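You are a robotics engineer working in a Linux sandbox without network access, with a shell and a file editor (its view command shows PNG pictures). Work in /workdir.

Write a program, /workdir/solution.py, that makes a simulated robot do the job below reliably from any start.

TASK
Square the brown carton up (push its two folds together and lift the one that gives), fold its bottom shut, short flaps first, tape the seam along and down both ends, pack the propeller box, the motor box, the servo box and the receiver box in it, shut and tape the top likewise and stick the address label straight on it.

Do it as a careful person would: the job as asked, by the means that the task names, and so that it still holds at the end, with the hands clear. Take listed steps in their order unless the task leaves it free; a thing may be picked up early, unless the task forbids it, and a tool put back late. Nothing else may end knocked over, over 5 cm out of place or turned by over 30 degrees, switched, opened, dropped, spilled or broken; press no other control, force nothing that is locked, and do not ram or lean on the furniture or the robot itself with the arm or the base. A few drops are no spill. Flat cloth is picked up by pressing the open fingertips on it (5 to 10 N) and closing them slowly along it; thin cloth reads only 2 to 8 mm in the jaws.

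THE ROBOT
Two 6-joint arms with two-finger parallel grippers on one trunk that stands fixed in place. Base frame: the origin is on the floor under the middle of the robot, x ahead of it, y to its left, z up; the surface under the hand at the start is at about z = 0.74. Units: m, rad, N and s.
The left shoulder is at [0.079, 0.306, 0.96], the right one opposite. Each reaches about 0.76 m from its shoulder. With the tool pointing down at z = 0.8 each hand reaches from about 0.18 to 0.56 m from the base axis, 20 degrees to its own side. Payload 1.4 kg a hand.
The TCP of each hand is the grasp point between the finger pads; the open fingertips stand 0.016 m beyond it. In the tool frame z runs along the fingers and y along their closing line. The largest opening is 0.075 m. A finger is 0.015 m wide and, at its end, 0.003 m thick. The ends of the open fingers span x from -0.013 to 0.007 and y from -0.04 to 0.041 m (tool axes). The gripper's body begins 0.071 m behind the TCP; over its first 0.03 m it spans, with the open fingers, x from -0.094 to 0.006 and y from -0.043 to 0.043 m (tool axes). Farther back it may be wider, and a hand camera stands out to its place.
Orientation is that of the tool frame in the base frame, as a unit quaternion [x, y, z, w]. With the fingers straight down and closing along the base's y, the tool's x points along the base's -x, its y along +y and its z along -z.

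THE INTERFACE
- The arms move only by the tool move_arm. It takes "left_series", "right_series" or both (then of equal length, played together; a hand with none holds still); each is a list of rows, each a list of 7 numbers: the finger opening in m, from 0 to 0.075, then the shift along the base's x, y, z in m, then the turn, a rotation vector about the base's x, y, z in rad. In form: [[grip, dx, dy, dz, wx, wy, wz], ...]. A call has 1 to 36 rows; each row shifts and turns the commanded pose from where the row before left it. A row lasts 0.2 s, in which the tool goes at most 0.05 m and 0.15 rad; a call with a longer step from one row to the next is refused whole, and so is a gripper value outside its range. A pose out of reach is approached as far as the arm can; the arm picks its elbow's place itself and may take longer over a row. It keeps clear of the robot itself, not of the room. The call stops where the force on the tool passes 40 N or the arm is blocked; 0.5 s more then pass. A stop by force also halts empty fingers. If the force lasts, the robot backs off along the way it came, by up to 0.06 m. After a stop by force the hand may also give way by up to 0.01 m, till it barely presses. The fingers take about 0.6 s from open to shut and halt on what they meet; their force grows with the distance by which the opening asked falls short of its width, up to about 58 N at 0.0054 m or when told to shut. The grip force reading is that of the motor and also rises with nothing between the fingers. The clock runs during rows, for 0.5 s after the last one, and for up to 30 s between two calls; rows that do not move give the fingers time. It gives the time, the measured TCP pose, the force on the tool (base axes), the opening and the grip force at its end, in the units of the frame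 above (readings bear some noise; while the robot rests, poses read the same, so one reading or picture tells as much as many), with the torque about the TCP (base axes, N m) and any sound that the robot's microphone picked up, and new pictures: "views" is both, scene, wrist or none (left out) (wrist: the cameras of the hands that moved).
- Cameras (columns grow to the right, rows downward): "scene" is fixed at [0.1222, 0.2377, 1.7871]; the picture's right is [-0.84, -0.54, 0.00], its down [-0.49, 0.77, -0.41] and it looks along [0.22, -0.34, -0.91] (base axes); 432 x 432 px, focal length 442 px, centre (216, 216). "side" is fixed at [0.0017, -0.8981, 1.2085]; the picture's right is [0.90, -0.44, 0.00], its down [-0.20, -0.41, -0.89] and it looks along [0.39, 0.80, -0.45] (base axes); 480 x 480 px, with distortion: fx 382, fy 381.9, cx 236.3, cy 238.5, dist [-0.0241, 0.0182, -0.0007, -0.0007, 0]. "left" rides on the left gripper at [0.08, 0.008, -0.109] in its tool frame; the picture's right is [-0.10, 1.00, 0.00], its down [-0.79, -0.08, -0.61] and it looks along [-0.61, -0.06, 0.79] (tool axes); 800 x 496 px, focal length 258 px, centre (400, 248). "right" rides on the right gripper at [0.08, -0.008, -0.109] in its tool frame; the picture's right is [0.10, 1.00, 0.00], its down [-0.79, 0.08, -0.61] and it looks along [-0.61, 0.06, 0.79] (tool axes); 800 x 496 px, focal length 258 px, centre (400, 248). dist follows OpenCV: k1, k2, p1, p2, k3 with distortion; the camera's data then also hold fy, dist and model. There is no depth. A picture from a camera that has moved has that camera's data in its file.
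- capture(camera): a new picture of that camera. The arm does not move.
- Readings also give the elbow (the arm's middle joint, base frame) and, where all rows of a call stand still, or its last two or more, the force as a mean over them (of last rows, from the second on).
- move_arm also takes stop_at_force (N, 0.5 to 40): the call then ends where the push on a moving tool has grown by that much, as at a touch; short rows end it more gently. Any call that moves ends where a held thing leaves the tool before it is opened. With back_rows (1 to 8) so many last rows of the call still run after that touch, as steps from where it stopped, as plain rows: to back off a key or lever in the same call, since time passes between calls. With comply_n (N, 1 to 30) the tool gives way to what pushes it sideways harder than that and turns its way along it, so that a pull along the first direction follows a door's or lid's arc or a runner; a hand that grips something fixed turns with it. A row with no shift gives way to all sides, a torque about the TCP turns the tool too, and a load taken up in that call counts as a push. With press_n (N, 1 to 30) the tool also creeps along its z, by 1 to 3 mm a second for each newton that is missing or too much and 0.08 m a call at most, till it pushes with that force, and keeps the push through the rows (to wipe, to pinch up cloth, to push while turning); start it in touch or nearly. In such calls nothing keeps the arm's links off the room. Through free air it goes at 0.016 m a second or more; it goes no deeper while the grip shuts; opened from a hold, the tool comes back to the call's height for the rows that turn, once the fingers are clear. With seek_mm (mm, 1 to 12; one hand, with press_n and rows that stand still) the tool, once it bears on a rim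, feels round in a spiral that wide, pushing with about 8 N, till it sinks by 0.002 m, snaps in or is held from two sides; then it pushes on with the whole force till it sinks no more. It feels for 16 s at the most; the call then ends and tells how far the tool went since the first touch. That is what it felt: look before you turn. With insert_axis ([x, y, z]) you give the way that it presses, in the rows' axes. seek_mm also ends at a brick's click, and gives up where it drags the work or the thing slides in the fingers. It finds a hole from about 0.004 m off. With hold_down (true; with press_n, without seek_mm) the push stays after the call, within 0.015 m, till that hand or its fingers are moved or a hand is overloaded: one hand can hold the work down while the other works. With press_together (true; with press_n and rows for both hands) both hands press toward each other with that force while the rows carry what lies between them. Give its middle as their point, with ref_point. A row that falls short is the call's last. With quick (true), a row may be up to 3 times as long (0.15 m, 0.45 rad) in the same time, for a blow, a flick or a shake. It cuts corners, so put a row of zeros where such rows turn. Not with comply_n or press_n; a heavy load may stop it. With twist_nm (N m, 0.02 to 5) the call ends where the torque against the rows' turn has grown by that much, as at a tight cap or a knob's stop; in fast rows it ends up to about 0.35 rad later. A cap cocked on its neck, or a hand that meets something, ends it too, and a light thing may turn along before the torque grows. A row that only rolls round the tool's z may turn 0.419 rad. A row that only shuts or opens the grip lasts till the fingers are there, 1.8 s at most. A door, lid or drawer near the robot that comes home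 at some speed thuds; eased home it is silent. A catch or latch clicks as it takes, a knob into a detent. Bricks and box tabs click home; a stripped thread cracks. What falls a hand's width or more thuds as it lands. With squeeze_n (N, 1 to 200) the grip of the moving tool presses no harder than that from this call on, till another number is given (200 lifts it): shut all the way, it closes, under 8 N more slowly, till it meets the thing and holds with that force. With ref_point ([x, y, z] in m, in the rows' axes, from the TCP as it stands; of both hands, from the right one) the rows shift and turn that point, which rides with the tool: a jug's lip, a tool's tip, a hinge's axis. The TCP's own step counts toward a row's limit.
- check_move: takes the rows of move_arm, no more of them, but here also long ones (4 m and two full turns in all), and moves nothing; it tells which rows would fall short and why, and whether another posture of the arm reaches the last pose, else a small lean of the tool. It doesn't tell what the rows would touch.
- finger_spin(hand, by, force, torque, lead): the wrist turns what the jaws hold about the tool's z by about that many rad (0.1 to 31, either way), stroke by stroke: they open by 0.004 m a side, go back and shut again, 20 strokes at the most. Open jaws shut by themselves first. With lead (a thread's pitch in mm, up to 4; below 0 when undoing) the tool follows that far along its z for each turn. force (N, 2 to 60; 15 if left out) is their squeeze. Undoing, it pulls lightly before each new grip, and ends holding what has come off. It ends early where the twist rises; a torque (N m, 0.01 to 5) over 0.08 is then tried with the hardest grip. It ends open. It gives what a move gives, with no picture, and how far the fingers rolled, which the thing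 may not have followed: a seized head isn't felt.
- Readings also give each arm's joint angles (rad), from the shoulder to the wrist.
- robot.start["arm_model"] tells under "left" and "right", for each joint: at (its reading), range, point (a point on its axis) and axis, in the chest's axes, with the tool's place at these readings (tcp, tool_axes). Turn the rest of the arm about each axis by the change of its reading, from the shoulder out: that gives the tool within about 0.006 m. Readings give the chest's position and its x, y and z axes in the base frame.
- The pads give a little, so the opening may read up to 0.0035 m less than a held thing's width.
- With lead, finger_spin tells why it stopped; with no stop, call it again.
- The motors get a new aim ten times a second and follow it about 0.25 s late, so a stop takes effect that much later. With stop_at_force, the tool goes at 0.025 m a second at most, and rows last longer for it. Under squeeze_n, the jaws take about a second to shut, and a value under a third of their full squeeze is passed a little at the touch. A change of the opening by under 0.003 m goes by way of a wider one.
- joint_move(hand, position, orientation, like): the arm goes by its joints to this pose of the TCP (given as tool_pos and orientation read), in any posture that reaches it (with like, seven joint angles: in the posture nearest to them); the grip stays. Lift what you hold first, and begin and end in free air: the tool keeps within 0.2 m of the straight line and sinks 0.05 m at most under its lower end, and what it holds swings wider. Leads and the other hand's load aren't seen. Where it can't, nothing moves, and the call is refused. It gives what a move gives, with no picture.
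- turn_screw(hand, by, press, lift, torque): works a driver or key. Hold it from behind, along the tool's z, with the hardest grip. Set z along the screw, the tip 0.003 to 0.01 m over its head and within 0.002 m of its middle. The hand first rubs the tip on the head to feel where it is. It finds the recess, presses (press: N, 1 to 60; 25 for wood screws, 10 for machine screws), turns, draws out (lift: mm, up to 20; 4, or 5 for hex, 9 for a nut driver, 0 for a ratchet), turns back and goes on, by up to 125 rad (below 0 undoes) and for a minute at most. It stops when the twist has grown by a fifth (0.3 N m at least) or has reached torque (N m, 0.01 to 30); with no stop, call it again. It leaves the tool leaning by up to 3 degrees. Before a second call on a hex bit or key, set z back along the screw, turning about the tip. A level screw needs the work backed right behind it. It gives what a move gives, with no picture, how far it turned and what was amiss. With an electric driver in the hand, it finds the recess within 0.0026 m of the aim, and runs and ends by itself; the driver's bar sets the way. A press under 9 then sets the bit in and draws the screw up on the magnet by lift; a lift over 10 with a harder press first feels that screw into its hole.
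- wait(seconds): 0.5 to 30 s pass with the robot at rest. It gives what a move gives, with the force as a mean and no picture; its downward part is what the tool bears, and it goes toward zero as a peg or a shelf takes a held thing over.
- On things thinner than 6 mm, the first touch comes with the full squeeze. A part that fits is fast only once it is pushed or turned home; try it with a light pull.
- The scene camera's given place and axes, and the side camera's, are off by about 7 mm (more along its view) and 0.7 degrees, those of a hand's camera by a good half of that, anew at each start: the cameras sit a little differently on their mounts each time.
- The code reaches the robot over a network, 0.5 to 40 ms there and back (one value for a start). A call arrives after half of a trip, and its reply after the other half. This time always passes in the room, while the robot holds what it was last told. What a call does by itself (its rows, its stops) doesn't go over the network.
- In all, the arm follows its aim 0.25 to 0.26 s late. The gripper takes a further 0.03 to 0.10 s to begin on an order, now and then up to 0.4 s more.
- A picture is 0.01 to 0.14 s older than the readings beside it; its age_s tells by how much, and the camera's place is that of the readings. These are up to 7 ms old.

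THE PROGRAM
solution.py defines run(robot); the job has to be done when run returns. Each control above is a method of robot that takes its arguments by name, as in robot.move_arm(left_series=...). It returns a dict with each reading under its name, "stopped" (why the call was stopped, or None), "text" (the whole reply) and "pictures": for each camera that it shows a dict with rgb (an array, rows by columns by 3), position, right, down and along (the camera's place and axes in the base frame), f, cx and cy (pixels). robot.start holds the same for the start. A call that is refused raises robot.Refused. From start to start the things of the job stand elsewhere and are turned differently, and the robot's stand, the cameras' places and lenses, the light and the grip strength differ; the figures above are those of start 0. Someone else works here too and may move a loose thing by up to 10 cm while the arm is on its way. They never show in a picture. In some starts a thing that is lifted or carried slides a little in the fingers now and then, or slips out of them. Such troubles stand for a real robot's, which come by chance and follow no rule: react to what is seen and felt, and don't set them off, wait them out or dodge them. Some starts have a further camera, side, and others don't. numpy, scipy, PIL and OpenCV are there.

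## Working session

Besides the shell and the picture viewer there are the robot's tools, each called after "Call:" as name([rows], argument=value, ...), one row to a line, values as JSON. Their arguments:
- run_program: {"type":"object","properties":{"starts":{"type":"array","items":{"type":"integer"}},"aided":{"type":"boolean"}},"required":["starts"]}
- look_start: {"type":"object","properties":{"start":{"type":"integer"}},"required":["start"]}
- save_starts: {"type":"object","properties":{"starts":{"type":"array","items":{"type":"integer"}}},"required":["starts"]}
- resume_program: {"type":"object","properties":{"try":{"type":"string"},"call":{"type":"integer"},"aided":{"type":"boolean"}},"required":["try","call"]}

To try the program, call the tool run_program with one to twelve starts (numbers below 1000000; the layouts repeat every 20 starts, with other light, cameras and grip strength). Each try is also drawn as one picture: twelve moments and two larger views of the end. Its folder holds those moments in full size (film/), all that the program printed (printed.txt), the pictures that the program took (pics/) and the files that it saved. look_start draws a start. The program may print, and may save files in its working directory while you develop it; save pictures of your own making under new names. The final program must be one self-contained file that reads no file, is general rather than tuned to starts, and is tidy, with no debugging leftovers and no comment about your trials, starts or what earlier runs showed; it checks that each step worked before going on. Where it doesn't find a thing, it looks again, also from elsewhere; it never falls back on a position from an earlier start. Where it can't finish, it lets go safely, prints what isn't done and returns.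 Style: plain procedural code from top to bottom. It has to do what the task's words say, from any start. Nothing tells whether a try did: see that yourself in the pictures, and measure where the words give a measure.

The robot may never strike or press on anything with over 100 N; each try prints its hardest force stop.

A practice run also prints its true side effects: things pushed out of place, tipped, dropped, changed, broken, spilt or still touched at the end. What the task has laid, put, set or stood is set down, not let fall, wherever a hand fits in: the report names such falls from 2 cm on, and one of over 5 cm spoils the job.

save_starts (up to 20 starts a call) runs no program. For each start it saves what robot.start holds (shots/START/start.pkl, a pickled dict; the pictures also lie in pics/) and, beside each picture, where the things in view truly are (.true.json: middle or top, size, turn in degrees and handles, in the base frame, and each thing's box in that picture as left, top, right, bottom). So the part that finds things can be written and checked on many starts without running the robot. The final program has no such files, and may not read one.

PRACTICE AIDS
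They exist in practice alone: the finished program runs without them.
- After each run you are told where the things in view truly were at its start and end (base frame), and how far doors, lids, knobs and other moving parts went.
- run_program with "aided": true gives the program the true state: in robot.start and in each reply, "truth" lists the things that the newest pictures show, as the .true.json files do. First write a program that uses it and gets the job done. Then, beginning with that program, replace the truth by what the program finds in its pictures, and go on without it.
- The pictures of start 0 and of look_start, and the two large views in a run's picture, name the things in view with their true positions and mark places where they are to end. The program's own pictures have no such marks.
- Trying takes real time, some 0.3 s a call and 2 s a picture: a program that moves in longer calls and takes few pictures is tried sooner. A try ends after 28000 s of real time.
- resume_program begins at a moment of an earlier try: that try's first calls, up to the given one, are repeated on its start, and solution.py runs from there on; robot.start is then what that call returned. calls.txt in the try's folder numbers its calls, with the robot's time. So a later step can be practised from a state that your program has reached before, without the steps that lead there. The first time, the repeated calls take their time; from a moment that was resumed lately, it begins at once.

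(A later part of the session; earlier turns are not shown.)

```bash
cd /workdir/dev; cat see.py survey.py
```

```text
from survey import *

BOXES = {"propeller box": ("yellow", (0.14, 0.036, 0.034)), "motor box": ("red", (0.052, 0.052, 0.04)),
         "servo box": ("blue", (0.066, 0.042, 0.036)), "receiver box": ("green", (0.072, 0.044, 0.026))}
ROLL, ROLLER, HANDLE = np.array([0.033, 0.0096, 0]), np.array([0.138, -0.0525, 0]), -0.0178
GUN_HEIGHT, LABEL_HEIGHT = 0.029, 0.075
END = LONG / 2 + BOARD
SIDES = (-X, X, Y, -Y)


def box_corners(size):
    return np.multiply(size, (-0.5, -0.5, 0)), np.multiply(size, (0.5, 0.5, 1))


def box_faces(lo, hi):
    return cuboid(lo, hi)[[[0, 1, 3, 2], [4, 5, 7, 6], [0, 1, 5, 4], [2, 3, 7, 6], [0, 2, 6, 4], [1, 3, 7, 5]]]


def gun_faces():
    """The red parts of the gun, its handle and hub. x runs along the handle toward the roll, z up from the lying gun's middle."""
    hub = ROLL + 0.025 * Z
    rim = [hub + rot(Z, a) @ (0.0357 * X) for a in range(0, 361, 15)]
    return np.vstack([box_faces((-0.1535, HANDLE - 0.0098, -0.013), (-0.026, HANDLE + 0.0098, 0.013)), [[hub, *rim[k:k + 3]] for k in range(0, 24, 2)]])


def label_faces():
    """The label round its middle. x runs away from the tab that stands out of the feeder."""
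    return np.array([[[-0.057, -0.038, 0], [0.057, -0.038, 0], [0.057, 0.038, 0], [-0.057, 0.038, 0]]])


def faces_of(name, size):
    """The coloured faces of a thing that lies at the origin."""
    if name in BOXES:
        return box_faces(*box_corners(size))
    return gun_faces() + GUN_HEIGHT * Z if name == "gun" else label_faces() + LABEL_HEIGHT * Z


def colour_of(name):
    return BOXES[name][0] if name in BOXES else "red" if name == "gun" else "white"


def thing_blocks(name, T, size=None):
    """What a thing takes up when it lies on the table at T."""
    if name in BOXES:
        return [block(T, *box_corners(size))]
    if name == "label":
        return [block(T, (-0.034, -0.06, 0), (0.088, 0.06, LABEL_HEIGHT)), block(T, (-0.057, -0.038, LABEL_HEIGHT - 0.002), (0, 0.038, LABEL_HEIGHT))]
    return [block(T, (-0.022, -0.045, 0), (0.087, 0.064, 0.058)), block(T, (0.06, -0.066, 0), (0.153, 0, 0.056)),
            block(T, (-0.154, HANDLE - 0.011, 0), (-0.02, HANDLE + 0.011, 0.046))]


def note(name, T, size=None):
    S["things"][name] = T, size
    S["world"][name] = thing_blocks(name, T, size)


def spot(name, views, near, span):
    """Look for a thing on the table in these views, within span of near. Notes it and tells whether it is there."""
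    if name in BOXES:
        a, b, c = BOXES[name][1]
        sizes = sorted({(a, b, c), (a, c, b), (b, c, a)}, key=lambda size: size != S["things"].get(name, (None, (a, b, c)))[1])
        shapes = [(size, range(-45, 45, 15) if size[0] == size[1] else range(-90, 90, 15)) for size in sizes if size[2] < 0.08]
    else:
        shapes = [(None, range(-180, 180, 10) if name == "gun" else range(-80, 81, 10))]
    alike = corners_of(S["world"].get({"motor box": "gun", "gun": "motor box"}.get(name), []))
    views = [dict(view, hidden=view["hidden"] | paint(view, alike, 3)) for view in views]
    colour, found = colour_of(name), []
    for size, yaws in shapes:
        faces, yaws = faces_of(name, size), np.radians(yaws) + near[2]
        place, score = match(views, colour, faces, match(views, colour, faces, near, span, yaws)[0], 0.03, yaws)
        place, share, doubt = fit_shape(views, colour, lambda x: apply(frame(*x), faces), place, [0.02, 0.02, 0.3])
        DBG[0]("spot", name, place, score, share, doubt)
        if score > 0.35 and share > 0.55 and (doubt < (0.004, 0.004, 0.08)).all():
            found.append((share - 0.15 * bool(found), frame(*place), size))
        if share > 0.7:
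            break
    if found:
        note(name, *max(found, key=lambda f: f[0])[1:])
    return bool(found)


def vantage(hand, target, distance, elsewhere=0, facing=Z):
    """A pose from which the hand's camera sees the target, which faces that way."""
    chance, clear, home = np.random.default_rng(elsewhere), gauge(hand), joints(hand, parking(hand))[0]
    now, best = (aimed(hand) @ S["mount"][hand])[:3, 3], (-np.inf, parking(hand))
    for azimuth, slope, roll, down, far in chance.uniform([0, 20, 0, 14, 0.85], [360, 60, 360, 28, 1.25], (400, 5)):
        d = rot(Z, azimuth) @ rot(Y, slope) @ Z * distance * far
        if unit(d) @ facing > 0.5 and np.linalg.norm(target + d - now) > 0.12 * bool(elsewhere):
            T = pose(target + d, aim(-d, Z) @ rot(Z, roll) @ rot(X, -down)) @ inv(S["mount"][hand])
            q, room = joints(hand, T)
            if room > 0.15:
                score = min(clear(*balls(hand, q, OPEN)).min(), 0.06) - 0.006 * np.linalg.norm(q - home)
                best = max(best, (score, T), key=lambda b: b[0])
    return best[1]


def find(names, near):
    """Look for these things round a place, and again from elsewhere and farther off till they are found."""
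    for k, side in enumerate((0, 0, 0.2, -0.2, 0.45, -0.45)):
        target = np.array([near[0], np.clip(near[1] + side, -0.6, 0.4), TABLE])
        hand = HANDS[int(target[1] < -0.08)]
        travel(hand, vantage(hand, target, 0.3 + 0.02 * k, k))
        views = [look(hand)]
        park(hand)
        views.insert(0, look("scene"))
        names = [name for name in names if not spot(name, views, np.r_[target[:2], 0], 0.3)]
        if not names:
            return views
    raise Trouble(f"the {names[0]} is not found")


def table_edges(views):
    """The table's near, left and right edge, as rows (nx, ny, offset)."""
    cells = level_grid(S["carton"], 0.75, TABLE)
    seen_as = sum(table_map(view, "table", cells) for view in views)
    near = clearance(world_without("table", "stand", "leaflet"))(cells.reshape(-1, 3)).reshape(seen_as.shape)
    parts = cv2.connectedComponents(cv2.morphologyEx(((seen_as > 0.3) | (near < 0.01)).astype(np.uint8), cv2.MORPH_OPEN, np.ones((5, 5))))[1]
    votes = np.where((parts == parts[len(parts) // 2, len(parts) // 2]) | (near < 0.02), 1, -0.6)
    shown = (seen_as != 0) & (clear_of_stand(cells[..., None, :]) > 0.01)
    cells, votes = cells[shown] - frame(*S["carton"][:3])[:3, 3], votes[shown]

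    def edge(n, along, least, most, beyond):
        band = (cells @ n > beyond) & (cells @ along > least) & (cells @ along < most)
        strips = np.bincount((cells[band] @ n / CELL).astype(int), votes[band])
        k = np.cumsum(strips).argmax() + 1
        return min(strips[k - 3:k].sum(), -2 * strips[k:k + 3].sum()), *n[:2], -k * CELL - n[:2] @ S["carton"][:2]

    fits = [np.array([edge(-x, y, -0.4, 0.4, 0), edge(y, x, -0.15, 0.4, 0.3), edge(-y, x, -0.15, 0.4, 0.3)])
            for x, y, _ in (rot(Z, yaw).T for yaw in range(-35, 36))]
    return max(fits, key=lambda fit: fit[:, 0].sum())[:, 1:]


def carton_faces(x):
    """The carton's walls and flaps. x holds its place, its shear, the angles of its upper and its lower flaps, and whether it lies.

    The flaps come in the order near, far, left, right. A lying carton has its upper flaps away from the robot."""
    faces, lying = [], round(x[12])
    for n, upper, lower in zip(SIDES, x[4:8], x[8:12]):
        middle, edge = n * (WIDE / 2 + BOARD, END, 0), np.abs(n[[1, 0, 2]]) * (WIDE / 2 + BOARD, END, 0)
        faces.append([middle + s * edge + z * HIGH / 2 * Z for s, z in ((-1, -1), (1, -1), (1, 1), (-1, 1))])
        for s, angle in ((1, upper), (-1, lower)):
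            over = BOARD * np.sin(angle) ** 2 * abs(n[0])
            root, out = middle + s * (HIGH / 2 + over) * Z, (FLAP + over) * (s * np.cos(angle) * Z - np.sin(angle) * n)
            faces.append([root - 0.96 * edge, root + 0.96 * edge, root + 0.96 * edge + out, root - 0.96 * edge + out])
    faces = np.array(faces) @ np.array([[np.cos(x[3]), np.sin(x[3]), 0], Y, Z]) * (1, 1 - 0.026 * np.sin(x[3]) ** 2, 1)
    middle = WIDE / 2 * np.cos(x[3]) + BOARD if lying else rim_height(x) - HIGH / 2
    return apply(frame(*x[:3]) @ pose(middle * Z, rot(Y, 90 * lying)), faces)


def rim_height(x):
    return HIGH + (BOARD if x[8] > 0.8 else FLAP)


def carton_frame():
    """The carton's frame on the table, and the height of its upper hinges when it stands."""
    return frame(*S["carton"][:3]), rim_height(S["carton"])


def shear():
    return np.degrees(S["carton"][3])


def flaps():
    return np.degrees(S["carton"][4:8])


def lying():
    return S["carton"][12] > 0.5


def expect(place=None, shear=None, upper=None, lower=None, lying=None):
    """Change what is believed of the carton (angles in degrees), and what it takes up."""
    x = S["carton"] = S["carton"].copy()
    for part, value, scale in ((x[:3], place, 1), (x[3:4], shear, DEGREE), (x[4:8], upper, DEGREE), (x[8:12], lower, DEGREE), (x[12:], lying, 1)):
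        part[:] = part if value is None else np.multiply(value, scale)
    S["guesses"].insert(0, x)
    S["world"]["carton"] = [block(pose(q.mean(0), aim(np.cross(q[1] - q[0], q[3] - q[0]), q[1] - q[0])), -half, half)
                            for q in carton_faces(x) for half in [np.r_[np.linalg.norm(q[[1, 3]] - q[0], axis=1), BOARD] / 2]]


def fit_carton(views, x, search):
    """Fit the carton to these views, beginning at x or, with search, at the place round it that suits the first view best."""
    shut = np.abs(x[4:12] - np.pi / 2) < 0.02
    spread = np.r_[0.03, 0.03, 0.2, (0.3 if shut.any() else 10) * DEGREE, np.where(shut, 0.1, [12] * 4 + [2] * 4) * DEGREE, 0.001]
    if search:
        faces = carton_faces(np.r_[0, 0, 0, x[3:]]) - TABLE * Z
        x = np.r_[match(views[:1], "brown", faces, x[:3], 0.18, x[2] + np.radians(np.arange(-42, 43, 6)))[0], x[3:]]
    return fit_shape(views, "brown", carton_faces, x, spread)


def check_things(views):
    """Look for the things that are no longer where they were noted."""
    scene = views[0]
    hidden = scene["hidden"] | paint(scene, carton_faces(S["carton"]), 3)
    for name in ("gun", *BOXES):
        if name in S["world"]:
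            T, size = S["things"][name]
            shown = paint(scene, apply(T, faces_of(name, size))) > hidden
            like = tint(scene, colour_of(name))[..., 1][shown]
            if len(like) > 100 and like.mean() < 0.4:
                DBG[0]("moved", name, like.mean())
                if not spot(name, views, place_of(T), 0.15):
                    del S["world"][name]


def card_area(views, x):
    """The area by which card outweighs table and paper where these views should show the carton."""
    area = 0
    for view in views:
        card, table, paper = (tint(view, colour)[..., 1][paint(view, carton_faces(x)) > view["hidden"]].sum() for colour in ("brown", "table", "white"))
        area += (card - table - paper) * (np.linalg.norm(view["T"][:3, 3] - np.r_[x[:2], TABLE + 0.08]) / view["f"]) ** 2
    return area


def best_fit(views):
    """Of the states expected of the carton, the one that suits these views best, and the share of its outline that they show."""
    guesses = [x for k, x in enumerate(S["guesses"]) if all(np.abs(x - newer).max() > 0.02 for newer in S["guesses"][:k])]
    best = (None, 0, -np.inf)
    for search in (False, True):
        for x in guesses:
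            if not search or best[1] < 0.75:
                fitted, share, _ = fit_carton(views, x, search)
                merit = share + 10 * card_area(views, fitted)
                DBG[0]("guess", x, fitted, share, merit)
                best = (fitted, share, merit) if merit > best[2] + 0.05 else best
    return best[:2]


def see_carton():
    """Measure the carton from three sides, and tell which of the states expected of it since the last look it is in. Gives the views."""
    for k in range(3):
        for hand in HANDS:
            travel(hand, vantage(hand, np.r_[S["carton"][:2], TABLE + 0.08], 0.38, k))
        views = [look(hand) for hand in HANDS]
        park(*HANDS)
        views.insert(0, look("scene"))
        x, share = best_fit(views)
        DBG[0]("carton", x, share)
        if share > 0.5 - 0.075 * k:
            S["carton"], S["guesses"] = x, []
            expect()
            check_things(views)
            return views
    raise Trouble("the carton is not found as it should be")


def check_unmoved():
    """Make sure that no bare table shows where the carton should be."""
    view = look("scene")
    inside = cv2.erode(paint(view, carton_faces(S["carton"])), np.ones((5, 5))) > view["hidden"]
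    bare = cv2.morphologyEx((inside & (tint(view, "table")[..., 1] > 0.5)).astype(np.uint8), cv2.MORPH_OPEN, np.ones((3, 3))).sum()
    DBG[0]("bare", bare)
    require(bare < 80, "the carton has moved")
from fit import *
from plan import *

TIPS = np.array([[0.005, -0.039, 0.015], [0.005, 0.039, 0.015]])


def look(camera, hide_loads=True):
    """A new picture with its corrected camera pose and a mask of the robot."""
    return seen(camera, S["robot"].capture(camera=camera)["pictures"][camera], hide_loads)


def seen(camera, picture, hide_loads=True):
    view = view_of(picture)
    view["camera"] = camera
    view["T"] = measured(camera) @ S["mount"][camera] if camera in HANDS else S["mount"][camera]
    view["grey"] = S["grey"][camera] if camera in S["grey"] else table_grey(view)
    others = [p for h in HANDS if h != camera for p in arm_parts(h, measured(h), gap(h))]
    loads = [apply(measured(h), cuboid(b[:3] - b[3], b[:3] + b[3])) for h in HANDS for b in S["load"][h]]
    view["hidden"] = paint(view, others + loads * hide_loads + [BEAM, POST], 16 if camera in HANDS else 5)
    if camera in HANDS:
        view["read"] = as_read(camera)
        view["hidden"] |= paint(view, [apply(measured(camera), p) for p in hand_parts(camera, gap(camera))[:6]], 14)
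    return view


def flat_faces():
    """The upper layer of the flat carton. Its middle is the origin, y points to the left fold, x to the top flaps."""
    left, slot = (LONG + WIDE) / 2 + 0.0016, (LONG - WIDE) / 2

    def quad(y0, y1, x0, x1):
        return [[x, y, np.interp(y, [slot, left], [0.0135, 0.007])] for x, y in ((x0, y0), (x0, y1), (x1, y1), (x1, y0))]

    faces = [quad(slot, left, -0.047, 0.047), quad(-left, slot, -HIGH / 2, HIGH / 2)]
    for s in (-1, 1):
        faces += [quad(slot + 0.0033, left - 0.0037, s * 0.047, s * 0.1358), quad(0.0037 - left, slot - 0.0033, s * HIGH / 2, s * 0.1358)]
    return np.array(faces)


def find_flat(view):
    place = match([view], "brown", flat_faces(), np.array([0.4, -0.1, 0]), 0.4, np.radians(np.arange(-45, 46, 3)))[0]
    return fit_outline(lambda x: (apply(frame(*x), flat_faces()), [view["T"]]), place, [0.02, 0.02, 0.1], [view], (6, 4, 3, 2), "brown")[0]


def viewpoints(hand, K, count):
    """Poses, as unlike as may be, from which the hand's camera sees the flat carton at K."""
    chance, distance, pool = np.random.default_rng(int(S["reading"]["t"])), gauge(hand), []
    for _ in range(2500):
        d = chance.uniform([-0.25, -0.33, 0.19], [0.15, 0.33, 0.42])
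        R = aim(-d, Y) @ rot(Z, chance.uniform(0, 360)) @ rot(X, chance.uniform(-30, 0)) @ rot(Y, chance.uniform(-25, 25))
        q, room = joints(hand, pose(K[:3, 3] + d, R) @ inv(S["mount"][hand]))
        if np.linalg.norm(d) < 0.45 and room > 0.12 and q[2] > 1 and distance(*balls(hand, q, OPEN)).min() > MARGIN:
            pool.append(q)
    pool, home, chosen = np.array(pool), joints(hand, parking(hand))[0], []
    for _ in range(count):
        spread = np.min([np.linalg.norm((pool - q) * [2, 2, 2, 1, 1.3, 0.5], axis=1) for q in chosen or [home]], 0)
        chosen.append(pool[spread.argmax() if chosen else spread.argmin()])
    order = [home]
    while chosen:
        order.append(chosen.pop(np.argmin([np.abs(q - order[-1]).max() for q in chosen])))
    return [links(hand, q)[-1] for q in order[1:]]


def sight(view, place):
    """The camera's pose relative to the flat carton, with its covariance, or None if the outline does not fit."""
    faces = flat_faces()
    T = inv(frame(*match([view], "brown", faces, place, 0.13, place[2] + np.radians(np.arange(-15, 16, 3)))[0])) @ view["T"]
    wide = view["camera"] in HANDS
    x, C, tally = fit_outline(lambda x: (faces, [T @ nudge(x)]), np.zeros(6), [0.03] * 3 + [0.1 if wide else 0.03] * 3, [view],
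                              (24, 18, 12, 8, 5, 3, 3, 2) if wide else (4, 3, 2, 2), "brown")
    if tally[0, 1] > max(30, 0.6 * tally[0, 0]):
        return view["camera"], view.get("read"), T @ nudge(x), C


def fingertips(hand, views):
    """Where the corners of the open fingertips show in the hand's camera, or None."""
    red = np.percentile([v["rgb"][..., 0] for v in views], 75, axis=0).astype(np.float32)
    tips = []
    for u, v in project(views[0], TIPS, S["mount"][hand]):
        x0, y0 = int(u) - 28, int(v) - 32
        patch = cv2.resize(red[y0:y0 + 64, x0:x0 + 56], None, fx=4, fy=4, interpolation=cv2.INTER_CUBIC)
        dark, light = np.percentile(patch[-40:], 15), np.median(patch[:40])
        if light < 1.8 * dark:
            return None
        labels = cv2.connectedComponents((patch < 0.45 * dark + 0.55 * light).astype(np.uint8))[1]
        ys, xs = np.nonzero(labels == np.bincount(labels[-1][labels[-1] > 0]).argmax())
        if ys.min() < 8:
            return None
        tips.append([x0 + (xs[ys < ys.min() + 8].mean() + 0.5) / 4 - 0.5, y0 + ys.min() / 4 - 0.5])
    return views[0], np.array(tips)


def calibrate(sightings, tips, place, mounts):
    """Fit the arms' errors, the cameras' mounts and the carton's place to the sightings."""
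    cameras = (*HANDS, "scene")
    spread = np.r_[[0.1, 0.1, 0.3], [0.015, 0.015, 0.02, 0.045, 0.03, 0.05, 0.005, 0.005, 0.005] * 2,
                   ([0.004] * 3 + [0.007] * 3) * 2, [0.008] * 3 + [0.012] * 3]
    slack = np.diag([0.0012] * 3 + [0.005] * 3) ** 2
    whiten = [np.linalg.inv(np.linalg.cholesky(C + slack * (c in HANDS))) for c, _, _, C in sightings]
    middle = {h: pose([0.33, BASE[h][1] / 2, 0.87], aim(-Z, -X)) for h in HANDS}

    def split(y):
        x = y * spread
        error = {h: np.r_[e[:6], e[6:] + (middle[h] - truly(h, middle[h], e))[:3, 3] + e[6:]] for h, e in zip(HANDS, x[3:21].reshape(2, 9))}
        return place + x[:3], error, {c: mounts[c] @ nudge(n) for c, n in zip(cameras, x[21:].reshape(3, 6))}

    def misses(y):
        at, error, mount = split(y)
        out = []
        for (c, read, T, _), W in zip(sightings, whiten):
            D = inv(frame(*at) @ T) @ (truly(c, read, error[c]) @ mount[c] if c in HANDS else mount[c])
            out.append(W @ np.r_[D[:3, 3], rotvec(D[:3, :3])])
        out += [(project(t[0], TIPS, mount[h]) - t[1]).ravel() / 1.2 for h, t in tips.items() if t]
        return np.concatenate(out + [y])

    y = np.zeros(len(spread))
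    for step in range(4):
        r = misses(y)
        if step < 2:
            J = np.column_stack([(misses(y + 1e-3 * e) - r) / 1e-3 for e in np.eye(len(y))])
        misfit = np.sqrt((r[:6 * len(sightings)].reshape(-1, 6) ** 2).mean(1))
        weight = np.ones(len(r))
        weight[:6 * len(sightings)] = np.repeat(1 / np.sqrt(1 + (step > 0) * (misfit / 2) ** 4), 6)
        y -= np.linalg.lstsq(J * weight[:, None], r * weight, rcond=None)[0]
    at, S["error"], mount = split(y)
    S["mount"].update(mount)
    return at, misfit


def find_leaflet(views, place):
    """Note where the leaflet leans behind the carton. If it is not made out, the room where it may stand stays barred."""
    def sheet(length):
        return np.array([[[0, -0.211, 0], [0, 0.211, 0], [0, 0.211, length], [0, -0.211, length]]]) @ rot(Y, 30).T + 0.003 * Z

    behind = place_of(frame(*place) @ pose(0.28 * X))
    for some, length, span in ((views[:1], 0.301, 0.14), (views, 0.05, 0.08)):
        near = match(some, "white", sheet(length), behind, span, behind[2] + np.radians(np.arange(-30, 31, 3)))[0]
        at, share, _ = fit_shape(views, "white", lambda x: apply(frame(*x), sheet(0.301)), near, [0.03, 0.03, 0.1])
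        DBG[0]("leaflet", place_of(inv(frame(*place)) @ frame(*at)), np.degrees(at[2]), share)
        if share > 0.45:
            S["world"]["leaflet"] = [block(frame(*at) @ pose(0 * X, rot(Y, 30)), (-0.005, -0.215, 0), (0.2, 0.215, 0.305))]
            return


def survey():
    """Look at the flat carton from many sides to learn how the arms and cameras truly stand. Gives the carton's place and the views."""
    mounts = dict(S["mount"])
    S["world"]["unseen"] = [block(np.eye(4), (0, -2, TABLE), (2, 2, TABLE + 0.085))]
    for hand in HANDS:
        travel(hand, parking(hand), OPEN)
    scene = look("scene")
    S["grey"]["scene"] = scene["grey"]
    guess = place = find_flat(scene)
    sightings, tips, views = [s for s in [sight(scene, place)] if s], {}, [scene]
    S["world"]["leaflet"] = [block(frame(*place) @ pose(0.22 * X, rot(Y, 20)), (0, -0.35, 0), (0.3, 0.35, 0.36))]
    for hand in HANDS:
        own = []
        for T in viewpoints(hand, frame(*place), 8):
            travel(hand, T)
            own.append(look(hand))
            found = sight(own[-1], place)
            if found:
                sightings.append(found)
                place = calibrate(sightings, tips, guess, mounts)[0]
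        S["grey"][hand] = np.median([v["grey"] for v in own], 0)
        tips[hand] = fingertips(hand, own)
        views += own
        park(hand)
    place, misfit = calibrate(sightings, tips, guess, mounts)
    good = [s[0] for s, m in zip(sightings, misfit) if m < 3]
    moved = np.linalg.norm((find_flat(dict(look("scene"), T=scene["T"])) - guess) * (1, 1, 0.2))
    DBG[0]("survey", place, misfit, moved)
    if min(good.count(hand) for hand in HANDS) < 4 or moved > 0.006:
        S["error"], S["mount"] = {h: np.zeros(9) for h in HANDS}, mounts
        raise Trouble("the pictures of the flat carton do not agree")
    for view in views:
        c = view["camera"]
        view["T"] = truly(c, view["read"], S["error"][c]) @ S["mount"][c] if c in HANDS else S["mount"][c]
    find_leaflet(views, place)
    return place, views
```

```bash
cd /workdir/dev; cat handle.py flaps.py pack.py label.py
```

```text
from carry import *

FINGERS = 0.045
OUTER, INNER = TIP - FINGERS / 2 * Y, TIP + FINGERS / 2 * Y
FOLD = LONG / 2 + 0.002


def bed():
    """The frame of the wall on which the lying carton rests."""
    return carton_frame()[0] @ pose(WIDE / 2 * np.sin(S["carton"][3]) * Y)


def expect_opened(B, angle):
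    """Believe that the carton lies on the wall at B with its side walls raised to this angle."""
    expect(place_of(B @ pose(-WIDE / 2 * np.cos(angle * DEGREE) * Y)), 90 - angle)


def leaning(B, y, z, lean, part=TIP, pitch=0):
    """The tool's pose with this part at y and z over the bed, its fingers leaning to the left and pitched ahead."""
    R = rot(X, lean) @ rot(Y, -pitch) @ aim(-Z, -X)
    return B @ pose([0, y, z] - R @ part, R)


def at_folds(B, angle, off=0, heights=(0, 0)):
    """The left fingertips at the fold on the table and the right ones at the fold that gives, raised to this angle."""
    at = lambda *values: np.interp(angle, [35, 60, 80, 90], values)
    _, y, z = rot(X, -angle) @ ((at(0, 0.002, 0.007, 0.011) - WIDE) * Y) - (FOLD + off) * Y
    return [leaning(B, FOLD + off, heights[0], at(-16, -24, -32, -32), TIP, S["pitch"][0]),
            leaning(B, y, z + heights[1], at(30, 26, 16, 12), OUTER, S["pitch"][1] * at(1, 0.5, 0, 0))]


def choose_pitches(places, push):
    """Pitch each hand as little as keeps it in reach and clear of things at these beds and angles, and its aim off the stand as it pushes."""
    def merit(k, pitch):
        S["pitch"] = pitch, pitch
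        hand, poses = HANDS[k], [at_folds(B, angle, 0.012)[k] for B, angle in places]
        clear = min(gauge(hand, ("table", "carton", *HANDS))(*balls(hand, joints(hand, T)[0], k * FINGERS)).min() for T in poses)
        over_table = apply(poses[0], hand_body(hand, k * FINGERS))[:, 2].min() - TABLE
        pushing = bearing(hand, poses[0], (2 * k - 1) * push * places[0][0][:3, 1])
        off_stand = (clearance(S["world"]["stand"])(apply(pushing, PALM[:, :3])) - PALM[:, 3]).min()
        DBG[0]("merit", k, pitch, clear, over_table, off_stand)
        reach = min(joints(hand, T)[1] for T in poses)
        return min(clear, 0.015) + 3 * min(over_table, 0.008) + 2 * min(off_stand, 0.015) + 0.1 * min(reach, 0.12) - 0.0001 * abs(pitch)

    S["pitch"] = [max(range(-24, 31, 6), key=lambda pitch: merit(k, pitch)) for k in (0, 1)]
    DBG[0]("pitch", S["pitch"])


def push_folds(steps, heights, lead, speed):
    """Push the folds together through these steps of bed, angle, force and the two hands' lifts."""
    poses = []
    for B, angle, push, lifts in steps:
        left, right = (shifted(T, lead[h]) for h, T in zip(HANDS, at_folds(B, angle, 0, np.add(heights, lifts))))
        poses.append((bearing("left", left, -push * B[:3, 1] - 2 * Z * (not np.ravel(lifts)[0])), bearing("right", right, push * B[:3, 1] + Z * (angle > 5), OUTER)))
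    go_both(*zip(*poses), speed=speed, spin=0.2)


def meet_folds(B, angle, height):
    """Feel for the table beside the folds and bring the fingertips to them. Gives the fingertips' heights and the hands' leads."""
    def sink(off, heights, speed):
        goals = dict(zip(HANDS, at_folds(B, angle, off, heights)))
        go_both(*[[shifted(goals[h], lead[h])] for h in HANDS], speed=speed)
        return goals

    lead = {h: hover(h, T, grip) for h, T, grip in zip(HANDS, at_folds(B, angle, 0.012, (0.05, 0.05)), (0, FINGERS))}
    check_unmoved()
    lead = settle(sink(0.012, (0.014, 0.014), 0.06))
    aims = np.array([0.007, 0 if angle else 0.007])
    for _ in range(6):
        free = np.array([force("left")[2] < 12, force("right")[2] < 12 and not angle])
        if free.any():
            aims -= 0.003 * free
            sink(0.012, aims, 0.03)
    heights = np.array([fingertip(measured("left"))[2] - TABLE + 0.0035, 0 if angle else apply(measured("right"), OUTER)[2] - TABLE + height])
    DBG[0]("table", heights - (0.0035, height))
    sink(0.012, heights + 0.003, 0.04)
    lead = settle(sink(0.004, heights, 0.04), 0.0008)
    return heights, {h: lead[h] + side * 0.002 * B[:3, 1] for h, side in zip(HANDS, (-1, 1))}


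def drag(goal):
    """Slide the flat carton to this place."""
    start, end = bed(), frame(*goal) @ pose(WIDE / 2 * Y)
    choose_pitches([(start, 0), (end, 0)], 10)
    heights, lead = meet_folds(start, 0, 0.003)
    push_folds([(start, 0, 4, 0), (start, 0, 10, 0)], heights, lead, 0.04)
    expect(goal)
    push_folds([(end, 0, 10, 0), (end, 0, 0, 0)], heights, lead, 0.04)
    go_both(*zip(at_folds(end, 0, 0.012, heights + 0.004), at_folds(end, 0, 0.012, (0.05, 0.05))), speed=0.06)
    see_carton()


def on_top(B, angle, height, push=0):
    """The right fingertip on the upper wall, near its right end."""
    _, y, z = rot(X, -angle) @ (-WIDE * Y) + [0, 0.04 - LONG / 2, 0.007 + height]
    return bearing("right", leaning(B, y, z, 4, INNER), -push * Z, INNER)


def bend_over(B, angle):
    """Press on the upper wall, take it along far past square and hold it there, so that the creases come to rest square."""
    go("right", on_top(B, angle, 0, 12), speed=0.04)
    height = (apply(measured("right"), INNER) - apply(on_top(B, angle, 0), INNER))[2]
    DBG[0]("height", height)
    expect_opened(B, 90)
    if max(apart(aimed("left"), parking("left"))) > 0.03:
        go("left", *[leaning(B, FOLD + y, z, -32, TIP, S["pitch"][0]) for y, z in ((0.02, 0.02), (0.035, 0.1))], speed=0.1)
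        park("left")
    for angles, seconds in ((np.linspace(angle, 135, 8), 10), (np.linspace(135, 91, 7), 2)):
        go("right", *[on_top(B, a, height, np.interp(a, [105, 130], [11, 5])) for a in angles], speed=0.08)
        DBG[0]("show", "bent")
        pause(seconds)
    go("right", on_top(B, 91, height), on_top(B, 91, 0.05), speed=0.05)
    see_carton()


def bend_again():
    """Set the creases of a carton that stands open but not square."""
    B, angle = bed(), 90 - shear()
    hover("right", on_top(B, angle, 0.03), FINGERS)
    check_unmoved()
    bend_over(B, angle)


def open_up(shift, height):
    """Push the folds together and lift the one that gives, shift the carton to the right as it stands open, and set its creases."""
    B, angle = bed(), 0 if shear() > 80 else 90 - shear()
    moved, reached = lambda part: B @ pose(-part * shift * Y), max(30, angle + 5)
    choose_pitches([(B, angle), (B, 60), (moved(1), 90)], 24)
    heights, lead = meet_folds(B, angle, height + WIDE * np.sin(max(0, 86 - shear()) * DEGREE))
    push_folds([(B, angle, 4, 0)], heights, lead, 0.05)
    if angle < 20:
        push_folds([(B, angle, 24, 0)], heights, lead, 0.05)
        push_folds([(B, angle, 24, (0, 0.012))], heights, lead, 0.03)
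    heights[1], lead = 0.003, {h: np.zeros(3) for h in HANDS}
    push_folds([(B, a, push, 0) for a, push in ((8, 20), (12, 16), (20, 12)) if a > angle] + [(B, reached, 11 - reached / 15, 0)], heights, lead, 0.06)
    sunk = (apply(measured("right"), OUTER) - apply(at_folds(B, reached)[1], OUTER)) @ B[:3, 1]
    DBG[0]("sunk", sunk)
    if not -0.003 < sunk < 0.012:
        push_folds([(B, max(a, angle), push, 0) for a, push in ((20, 6), (8, 8), (0, 0))], heights, lead, 0.06)
        raise Trouble("the fold does not give")
    expect_opened(B, 30)
    push_folds([(B, max(a, reached), push, 0) for a, push in ((45, 6), (60, 4))], heights, lead, 0.06)
    push_folds([(moved(part), max(a, reached), push, 0.012) for part, a, push in ((0, 62, 4), (0.5, 70, 3), (1, 80, 2))], heights, lead, 0.06)
    expect_opened(moved(1), 55)
    push_folds([(moved(1), 90, 2, 0.004)], heights, lead, 0.06)
    bend_over(moved(1), 90)


def clamp_axes(lean, pitch):
    n = rot(Y, pitch) @ Z
    b = np.radians(lean)
    return aim(n * np.sin(b) - Y * np.cos(b), n * np.cos(b) + Y * np.sin(b))


def clamp_and_carry(goal, tumble):
    """Take the carton by its ends and set it down at goal; with tumble, a quarter turn over, away from the robot."""
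    start, before, shut = S["carton"][:3], 90 * lying(), flaps()[0] > 80
    corners = cuboid((-0.0885, -END, -0.0545 if S["carton"][8] > 0.8 else -0.136), (0.0885, END, 0.0545 if shut else 0.136))
    grasp, push = (-0.022 * Z, 14) if shut else (0 * Z, 12)
    lead, twist = np.zeros((2, 3)), np.zeros(3)

    def hands(t, lift, off=0):
        """From t = -1 to 0 the carton swings toward its new yaw, from 0 to 1 it goes to the goal."""
        F = frame(*(start + max(t, 0) * (goal - start))[:2], np.interp(t, [-1, 0, 1], [start[2], min(start[2], goal[2]), goal[2]]))
        yaw, tipped = np.degrees(place_of(F)[2]), 90 * max(t, 0) * tumble
        turned = rot(Y, before + tipped)
        middle = (lift - (corners @ turned[2]).min()) * Z + turned @ grasp
        return (F @ tip(middle + (END + 0.0045 + off) * Y, clamp_axes(33, pitch + tipped)),
                tip(apply(F, middle - (END + 0.003 + off) * Y), axes(max(76, yaw + 55 - skew), min(58, 66 - yaw / 2), 80)), F[:3, 1])

    def carry(steps, force, speed):
        poses = [(bearing("left", pose(L[:3, 3] + lead[0], turn(twist) @ L[:3, :3]), -force * a), bearing("right", shifted(R, lead[1]), force * a))
                 for L, R, a in (hands(*step) for step in steps)]
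        go_both(*zip(*poses), speed=speed, spin=5 * speed)
        L, R, a = hands(*steps[-1])
        miss = np.array([fingertip(T) - fingertip(measured(h)) for h, T in zip(HANDS, (L, R))])
        lead[:] += 0.6 * (miss - np.outer(miss @ a, a))
        twist[:] += 0.6 * rotvec(L[:3, :3] @ measured("left")[:3, :3].T)
        DBG[0]("carry", steps[-1], miss, (miss[0] - miss[1]) @ a)

    skew = 0
    for pitch in range(122, 155, 4) if tumble else (180,):
        if min(joints("left", hands(t, 0, off)[0])[1] for t, off in ((-1, 0.025), (0, 0))) > 0.1:
            break
    while skew < 20 and min(joints("right", bearing("right", R, push * a))[1] for _, R, a in (hands(t, 0.02) for t in (-1, 1))) < 0.06:
        skew += 4
    ahead = {h: hover(h, T, OPEN * (h == "left")) for h, T in zip(HANDS, hands(-1, 0, 0.025))}
    check_unmoved()
    go_both(*[[shifted(T, ahead[h])] for h, T in zip(HANDS, hands(-1, 0, -0.003))], speed=0.04)
    carry([(-1, 0)], push, 0.04)
    if tumble and lying():
        expect(goal, -shear(), *np.degrees(S["carton"][[[9, 8, 10, 11], [5, 4, 6, 7]]]), False)
    else:
        expect(goal, lying=tumble or lying())
    carry([(-1, 0.02), (-0.5, 0.02), (0, 0.02)], push, 0.06)
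    for part in np.linspace(0, 1, 10)[1:].reshape(3, 3):
        carry([(t, 0.025) for t in part], push, 0.08)
    carry([(1, 0.016)], push, 0.04)
    carry([(1, 0.007)], push, 0.04)
    carry([(1, 0.005)], 0, 0.04)
    go_both(*zip(hands(1, 0.005, 0.03)[:2]), speed=0.06)
    see_carton()


def pinch_pose(hand, F, top, off=0, bent=1):
    """The jaws round the upright short flap on this hand's side."""
    side, lean, slant = (1, 22, 18) if hand == "left" else (-1, 0, 38)
    return F @ pose([0, side * (LONG + BOARD) / 2, top + off] + rot(X, -lean * bent) @ (0.066 * Z), rot(X, -lean) @ axes(0, slant))


def set_square(goal):
    """Take the standing carton by its short flaps and set it down square at goal."""
    start, (F, top) = S["carton"][:3], carton_frame()
    lead = {h: hover(h, pinch_pose(h, F, top, 0.06, 0.3), OPEN) for h in HANDS}
    check_unmoved()

    def hands(*steps, **options):
        go_both(*[[shifted(pinch_pose(h, frame(*(start + t * (goal - start))), top, off, bent), lead[h]) for t, off, bent in steps] for h in HANDS], **options)

    hands((0, 0, 0.3), speed=0.1)
    go("right", aimed("right"), grip=0, squeeze_n=200)
    hands((0, 0, 1), grips={"left": 0.02}, speed=0.04)
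    go("left", aimed("left"), grip=0, squeeze_n=200)
    DBG[0]("pinched", np.array([gap(h) for h in HANDS]))
    require(min(gap(h) for h in HANDS) > 0.0008, "the jaws have missed a short flap")
    expect(goal, 0)
    hands(*[(t, 0.012, 1) for t in np.linspace(0, 1, 5)], speed=0.06, spin=0.3)
    lead = settle({h: pinch_pose(h, frame(*goal), top, 0.012) for h in HANDS})
    hands((1, -0.001, 1), speed=0.04)
    go("left", aimed("left"), grip=0.02)
    hands((1, -0.001, 0), speed=0.04)
    hands((1, -0.001, 0), grips={h: 0.06 for h in HANDS})
    hands((1, 0.06, 0), speed=0.1)
    see_carton()
from handle import *


def on_flap(top, n, angle, out, along, off=0):
    """The point over the flap of the wall that faces n, that far out from its hinge, and the flap's outer normal."""
    up, normal = (rot(np.cross(n, Z), angle) @ v for v in (Z, n))
    hinge = n * (WIDE / 2, LONG / 2, 0) + (top - BOARD * abs(n[1])) * Z
    return hinge + out * up + along * np.abs(np.cross(n, Z)) + (BOARD + 0.004 + off) * normal, normal


def short_pose(hand, F, top, angle, off=0, push=0):
    at = lambda *values: np.interp(angle, [0, 45, 90, 150], values)
    if hand == "left":
        n, along, R = Y, 0, axes(at(-105, -95, -90, -90), at(55, 45, 35, 22), at(40, 20, 0, 0))
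    else:
        n, along, R = -Y, -0.01, axes(at(34, 39, 44, 50), at(55, 35, 22, 5), at(80, 50, 20, 0))
    p, normal = on_flap(top, n, angle, at(0.062, 0.062, 0.06, 0.052), along, off)
    return bearing(hand, F @ tip(p, R), -push * F[:3, :3] @ normal)


def long_pose(hand, F, top, angle, off=0, push=0):
    at = lambda *values: np.interp(angle, [0, 45, 90], values)
    if hand == "left":
        n, along, R = X, 0.07, axes(at(-114, -112, -110), at(68, 60, 52), at(-80, -45, -10))
    else:
        n, along, R = -X, 0.06, axes(at(15, 35, 32), at(36, 32, 32), at(92, 100, 95))
    p, normal = on_flap(top, n, angle, at(0.068, 0.064, 0.06), along, off)
    return bearing(hand, F @ tip(p, R), -push * F[:3, :3] @ normal)


def lying_pose(F, top, height):
    """The right hand lies across both short flaps: its fingertips on the left one, its heel on the right one."""
    at = lambda *values: np.interp(height, [0, 0.035], values)
    return F @ tip([at(-0.023, -0.006), 0.062, top - 0.002 + height], axes(at(79, 84), 42 - 120 * height, 180))


def hinge_pose(F, top, angle, off=0):
    """The left hand's jaws round the left edge of the far long flap, which stands at this angle."""
    return F @ pose([(WIDE + BOARD) / 2, 0, top], rot(Y, -angle)) @ pose([0, 0.103 + off, 0.06 + off / 3], axes(-90, 62))


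def over_pose(hand, F, top, angle, off=0, push=0):
    """The right hand reaches over the near long flap and bears down on the far one."""
    return bearing(hand, F @ tip(on_flap(top, X, angle, 0.055, -0.06, off)[0], axes(60, 20)), -push * Z)


def to_flap(hand, place, F, top, angle=0):
    hover(hand, place(hand, F, top, angle, 0.02), 0)


def bend(place, F, top, push, speed=0.06, **angles):
    """Take each hand named through its flap's angles."""
    play({h: route(h, [place(h, F, top, a, 0, push * min(1, a / 30)) for a in angles[h]], speed) for h in angles})


def fold_short(most, rest):
    """Bend the short flaps in, beyond flat as far as there is room, so that their creases set."""
    F, top = carton_frame()
    for hand in HANDS[::-1]:
        to_flap(hand, short_pose, F, top)
    check_unmoved()
    expect(upper=(0, 0, *rest))
    bend(short_pose, F, top, 3, **{h: np.linspace(0, a, 10) for h, a in zip(HANDS, most)})
    pause(10)
    bend(short_pose, F, top, 0, 0.09, **{h: np.linspace(a, 45, 5)[1:] for h, a in zip(HANDS, most)})
    see_carton()


def start_long(F, top):
    """Get the long flaps over short flaps that spring up: the right hand keeps these down till a long flap does."""
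    far = flaps()[1]
    lead = hover("left", hinge_pose(F, top, far, 0.05), 0.04)
    check_unmoved()
    go("left", shifted(hinge_pose(F, top, far), lead), speed=0.06)
    lead = settle({"left": hinge_pose(F, top, far)})["left"]
    go("left", aimed("left"), grip=0, squeeze_n=200)
    DBG[0]("pinched", gap("left"))
    require(gap("left") > 0.0008, "the jaws have missed the far flap")
    go("left", shifted(hinge_pose(F, top, 0), lead), speed=0.05, spin=0.3)
    ahead = hover("right", lying_pose(F, top, 0.1), 0)
    go("right", *[shifted(lying_pose(F, top, height), ahead) for height in (0.035, 0)], speed=0.06)
    settle({"right": lying_pose(F, top, 0)})
    DBG[0]("show", "lying")
    go("left", *[shifted(hinge_pose(F, top, a), lead) for a in (12, 24, 35)], speed=0.05, spin=0.3)
    go("right", shifted(lying_pose(F, top, 0), 0.1 * Z), speed=0.08)
    go("left", *[shifted(hinge_pose(F, top, a), lead) for a in (50, 65)], speed=0.05, spin=0.3)
    expect(upper=(0, 65, 88, 88))
    to_flap("right", over_pose, F, top, 62)
    bend(over_pose, F, top, 1, right=(64,))
    DBG[0]("show", "far")
    go("left", *[shifted(hinge_pose(F, top, a), lead) for a in (67, 69)], grip=0.02)
    bend(over_pose, F, top, 3, right=(72,))
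    go("left", shifted(hinge_pose(F, top, 69, 0.05), lead), speed=0.08)
    bend(over_pose, F, top, 8, right=(80, 90))
    expect(upper=(0, 88, 88, 88))
    to_flap("left", long_pose, F, top, 90)
    go("left", bearing("left", long_pose("left", F, top, 90), -18 * Z - 3 * F[:3, 0]), speed=0.06)
    DBG[0]("show", "ready")
    go("right", over_pose("right", F, top, 90, 0.03), speed=0.08)
    to_flap("right", long_pose, F, top)
    bend(long_pose, F, top, 5, right=(0, 10, 20, 35))
    DBG[0]("show", "near")
    bend(long_pose, F, top, 5, right=(50, 70, 90))


def fold_long(springy):
    """Bend the long flaps down over the short ones and hold them there till their creases set."""
    F, top = carton_frame()
    if springy:
        start_long(F, top)
    else:
        for hand in HANDS[::-1]:
            to_flap(hand, long_pose, F, top)
        check_unmoved()
        bend(long_pose, F, top, 5, **{h: (0, 10, 20, 35, 50, 70, 90) for h in HANDS})
    DBG[0]("show", "both")
    expect(upper=(52, 52, 88, 88))
    pause(25)
    bend(long_pose, F, top, 0, 0.09, **{h: (75, 60, 45, 30) for h in HANDS})
    see_carton()
from tape import *

LANES = {"propeller box": 0.036, "motor box": -0.024, "servo box": -0.024, "receiver box": 0.036}


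def in_carton(name):
    """Look into the carton for this box."""
    F, top = carton_frame()
    travel("right", F @ pose([0, -0.008, 0.25], rot(Y, -12) @ aim(-Z, -Y)))
    for view in (look("right"), look("scene")):
        mouth = paint(view, [apply(F, cuboid((-WIDE / 2, -LONG / 2, top), (WIDE / 2, LONG / 2, top)))])
        far = np.linalg.norm(view["T"][:3, 3] - F[:3, 3])
        area = (tint(view, BOXES[name][0])[..., 1] > 0.5)[mouth > view["hidden"]].sum() * (far / view["f"]) ** 2
        DBG[0]("inside", name, area)
        if area > 0.0005:
            return True
    return False


def stow(name):
    """Put a box into the carton, on what is in its lane. The hand only just fits the carton's length."""
    fetch(name)
    F, lane, size = carton_frame()[0], LANES[name], S["things"][name][1]
    floor = 2 * BOARD + sum(S["things"][other][1][2] for other in S["packed"] if LANES[other] == lane)
    depth = apply(inv(S["held"]["right"][2]), cuboid(*box_corners(size)))[:, 2].max()
    tilt = 0 if lane < 0 else 10 if floor < 0.02 else 5
    at = lambda y, z, tilt=tilt: F @ pose([lane, -y, z], rot(Y, -tilt) @ aim(-Z, -Y))
    above, entry, low = at(0.008, 0.25, 12), at(0.008, 0.125), at(-0.014, floor + depth + 0.0003 * tilt + 0.001)
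    lead = hover("right", above)
    require(holding("right"), f"the {name} has slipped out")
    check_unmoved()
    go("right", shifted(at(0.008, 0.18), lead), shifted(entry, lead), speed=0.1)
    lead = settle({"right": entry})["right"]
    go("right", shifted(at(-0.014, 0.1), lead), speed=0.06)
    lead = lower("right", low, lead)
    release("right")
    go("right", *[shifted(T, lead) for T in (at(-0.014, 0.1), entry, at(0.008, 0.18), above)], speed=0.1)


def pack(name):
    if name in S["world"] or not in_carton(name):
        stow(name)
        require(in_carton(name), f"the {name} is not in the carton")
    S["packed"].append(name)
    see_carton()
from pack import *

PEEL = ((0.002, 0.012), (0.006, 0.025), (0.014, 0.045), (0.022, 0.065), (0.025, 0.085), (0, 0.11))


def tab_pose(L, R, x, z):
    """The left fingertips, with the axes R, on the tab of a label at L, or shifted by x and z from there."""
    return L @ tip([x - 0.042, 0, z], R)


def dab_pose(L, x, height, push=0):
    return bearing("right", L @ tip([x, 0, 0.003 + height], axes(150, 20)), -push * Z)


def dab(L, *places):
    """Press on the label at these places along it, one after another."""
    for last, x in zip(places[:1] + places, places):
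        go("right", dab_pose(L, last, 0.015), dab_pose(L, x, 0.015), dab_pose(L, x, 0, 2), *[dab_pose(L, x, 0, 12)] * 3, speed=0.06)


def label_place():
    """Where the label belongs: in the middle of the far top flap, along the seam."""
    F, top = carton_frame()
    return F @ pose([WIDE / 4 + 0.001, 0, top + BOARD], rot(Z, -90))


def tab_axes(L):
    """The left hand's axes, relative to the label at L, that suit both peeling it and laying it down."""
    def merit(skew, roll):
        poses = [joints("left", tab_pose(at, axes(skew, 65, roll), x, z)) for at in (L, label_place()) for x, z in ((-0.05, 0), (0, 0), *PEEL[-2:])]
        clear = min(gauge("left", ("label",))(*balls("left", q, 0.05)).min() for q, _ in poses[:4])
        return min(clear, 0.02) + 0.1 * min(0.15, *[room for _, room in poses]) - 0.0001 * abs(skew) + 0.00002 * roll

    skew, roll = max(((skew, roll) for skew in range(-40, 41, 10) for roll in (90, -90)), key=lambda choice: merit(*choice))
    DBG[0]("pitch", (skew, roll))
    return axes(skew, 65, roll)


def feeder():
    return shifted(S["things"]["label"][0], (LABEL_HEIGHT + 0.003) * Z)


def label_in_hand():
    return "tab" in S and len(S["load"]["left"]) > 0


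def peel():
    """Pinch the label's tab with the left hand and peel it off the feeder."""
    find(["label"], feeder()[:2, 3])
    L = feeder()
    R = tab_axes(L)
    lead = hover("left", tab_pose(L, R, -0.045, 0), 0.05)
    DBG[0]("show", "at tab")
    require(spot("label", [look("scene"), look("left")], place_of(L), 0.04) and apart(L, feeder())[0] < 0.01, "the label has moved")
    go("left", shifted(tab_pose(L, R, -0.002, 0), lead), speed=0.05)
    lead = settle({"left": tab_pose(L, R, 0, 0)})["left"]
    go("left", aimed("left"), grip=0, squeeze_n=200)
    go("left", *[shifted(tab_pose(L, R, x, z), lead) for x, z in PEEL], speed=0.03)
    S["tab"], S["load"]["left"] = R, np.array([[0, 0, z, 0.04] for z in (0.04, 0.08)])


def leave_label(L, lead):
    """Open the left jaws and draw them off the tab of the label at L."""
    S["load"]["left"] = NO_LOAD
    go("left", shifted(tab_pose(L, S["tab"], 0, 0.016), lead), aimed("left"), grip=0.014)
    go("left", shifted(tab_pose(L, S["tab"], -0.02, 0.018), lead), speed=0.03)
    go("left", shifted(tab_pose(L, S["tab"], -0.06, 0.04), lead), speed=0.05)
    park("left")


def lay_label():
    """Lower the label onto the carton, and press it down with the right hand while the left one lets go."""
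    L, R = label_place(), S["tab"]
    lead = hover("left", tab_pose(L, R, 0.02, 0.075))
    if spot("label", [look("scene")], place_of(feeder()), 0.02):
        S["load"]["left"] = NO_LOAD
        raise Trouble("the label has stayed on its feeder")
    check_unmoved()
    DBG[0]("show", "label above")
    for x, z in ((0.02, 0.055), (0.01, 0.04), (0.003, 0.022), (0, 0.01)):
        go("left", shifted(tab_pose(L, R, x, z), lead), speed=0.03)
        lead = settle({"left": tab_pose(L, R, x, z)})["left"]
    S["load"]["left"] = NO_LOAD
    travel("right", dab_pose(L, 0.043, 0.03), 0)
    dab(L, 0.043, 0.014)
    leave_label(L, lead)
    go("right", dab_pose(L, 0.014, 0.015), speed=0.06)
    dab(L, -0.014, -0.043)
    go("right", dab_pose(L, -0.043, 0.04), speed=0.06)


def label_on_carton():
    """The label's pose on the carton's top, or None if it is not there."""
    views, L = see_carton(), label_place()
    faces = label_faces() + (L[2, 3] - TABLE) * Z
    place = match(views, "white", faces, place_of(L), 0.08, place_of(L)[2] + np.radians(np.arange(-45, 46, 5)))[0]
    place, share, _ = fit_shape(views, "white", lambda x: apply(frame(*x), faces), place, [0.02, 0.02, 0.3])
    DBG[0]("label", place - place_of(L), share)
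    return frame(*place, L[2, 3]) if share > 0.5 else None


def stick_label():
    L = label_on_carton() if "tab" in S and not label_in_hand() else None
    if L is None:
        if not label_in_hand():
            peel()
        lay_label()
    else:
        travel("right", dab_pose(L, 0.043, 0.03), 0)
        dab(L, 0.043, 0.014, -0.014, -0.043)
        go("right", dab_pose(L, -0.043, 0.04), speed=0.06)
    L = label_on_carton()
    require(L is not None and apart(L, label_place())[1] < 10 * DEGREE, "the label is not straight on the carton")


def return_label():
    """Lay a label that is still in the hand back on its feeder."""
    if label_in_hand():
        lead = hover("left", tab_pose(feeder(), S["tab"], 0, 0.08))
        go("left", shifted(tab_pose(feeder(), S["tab"], 0, 0.01), lead), speed=0.03)
        leave_label(feeder(), lead)
```

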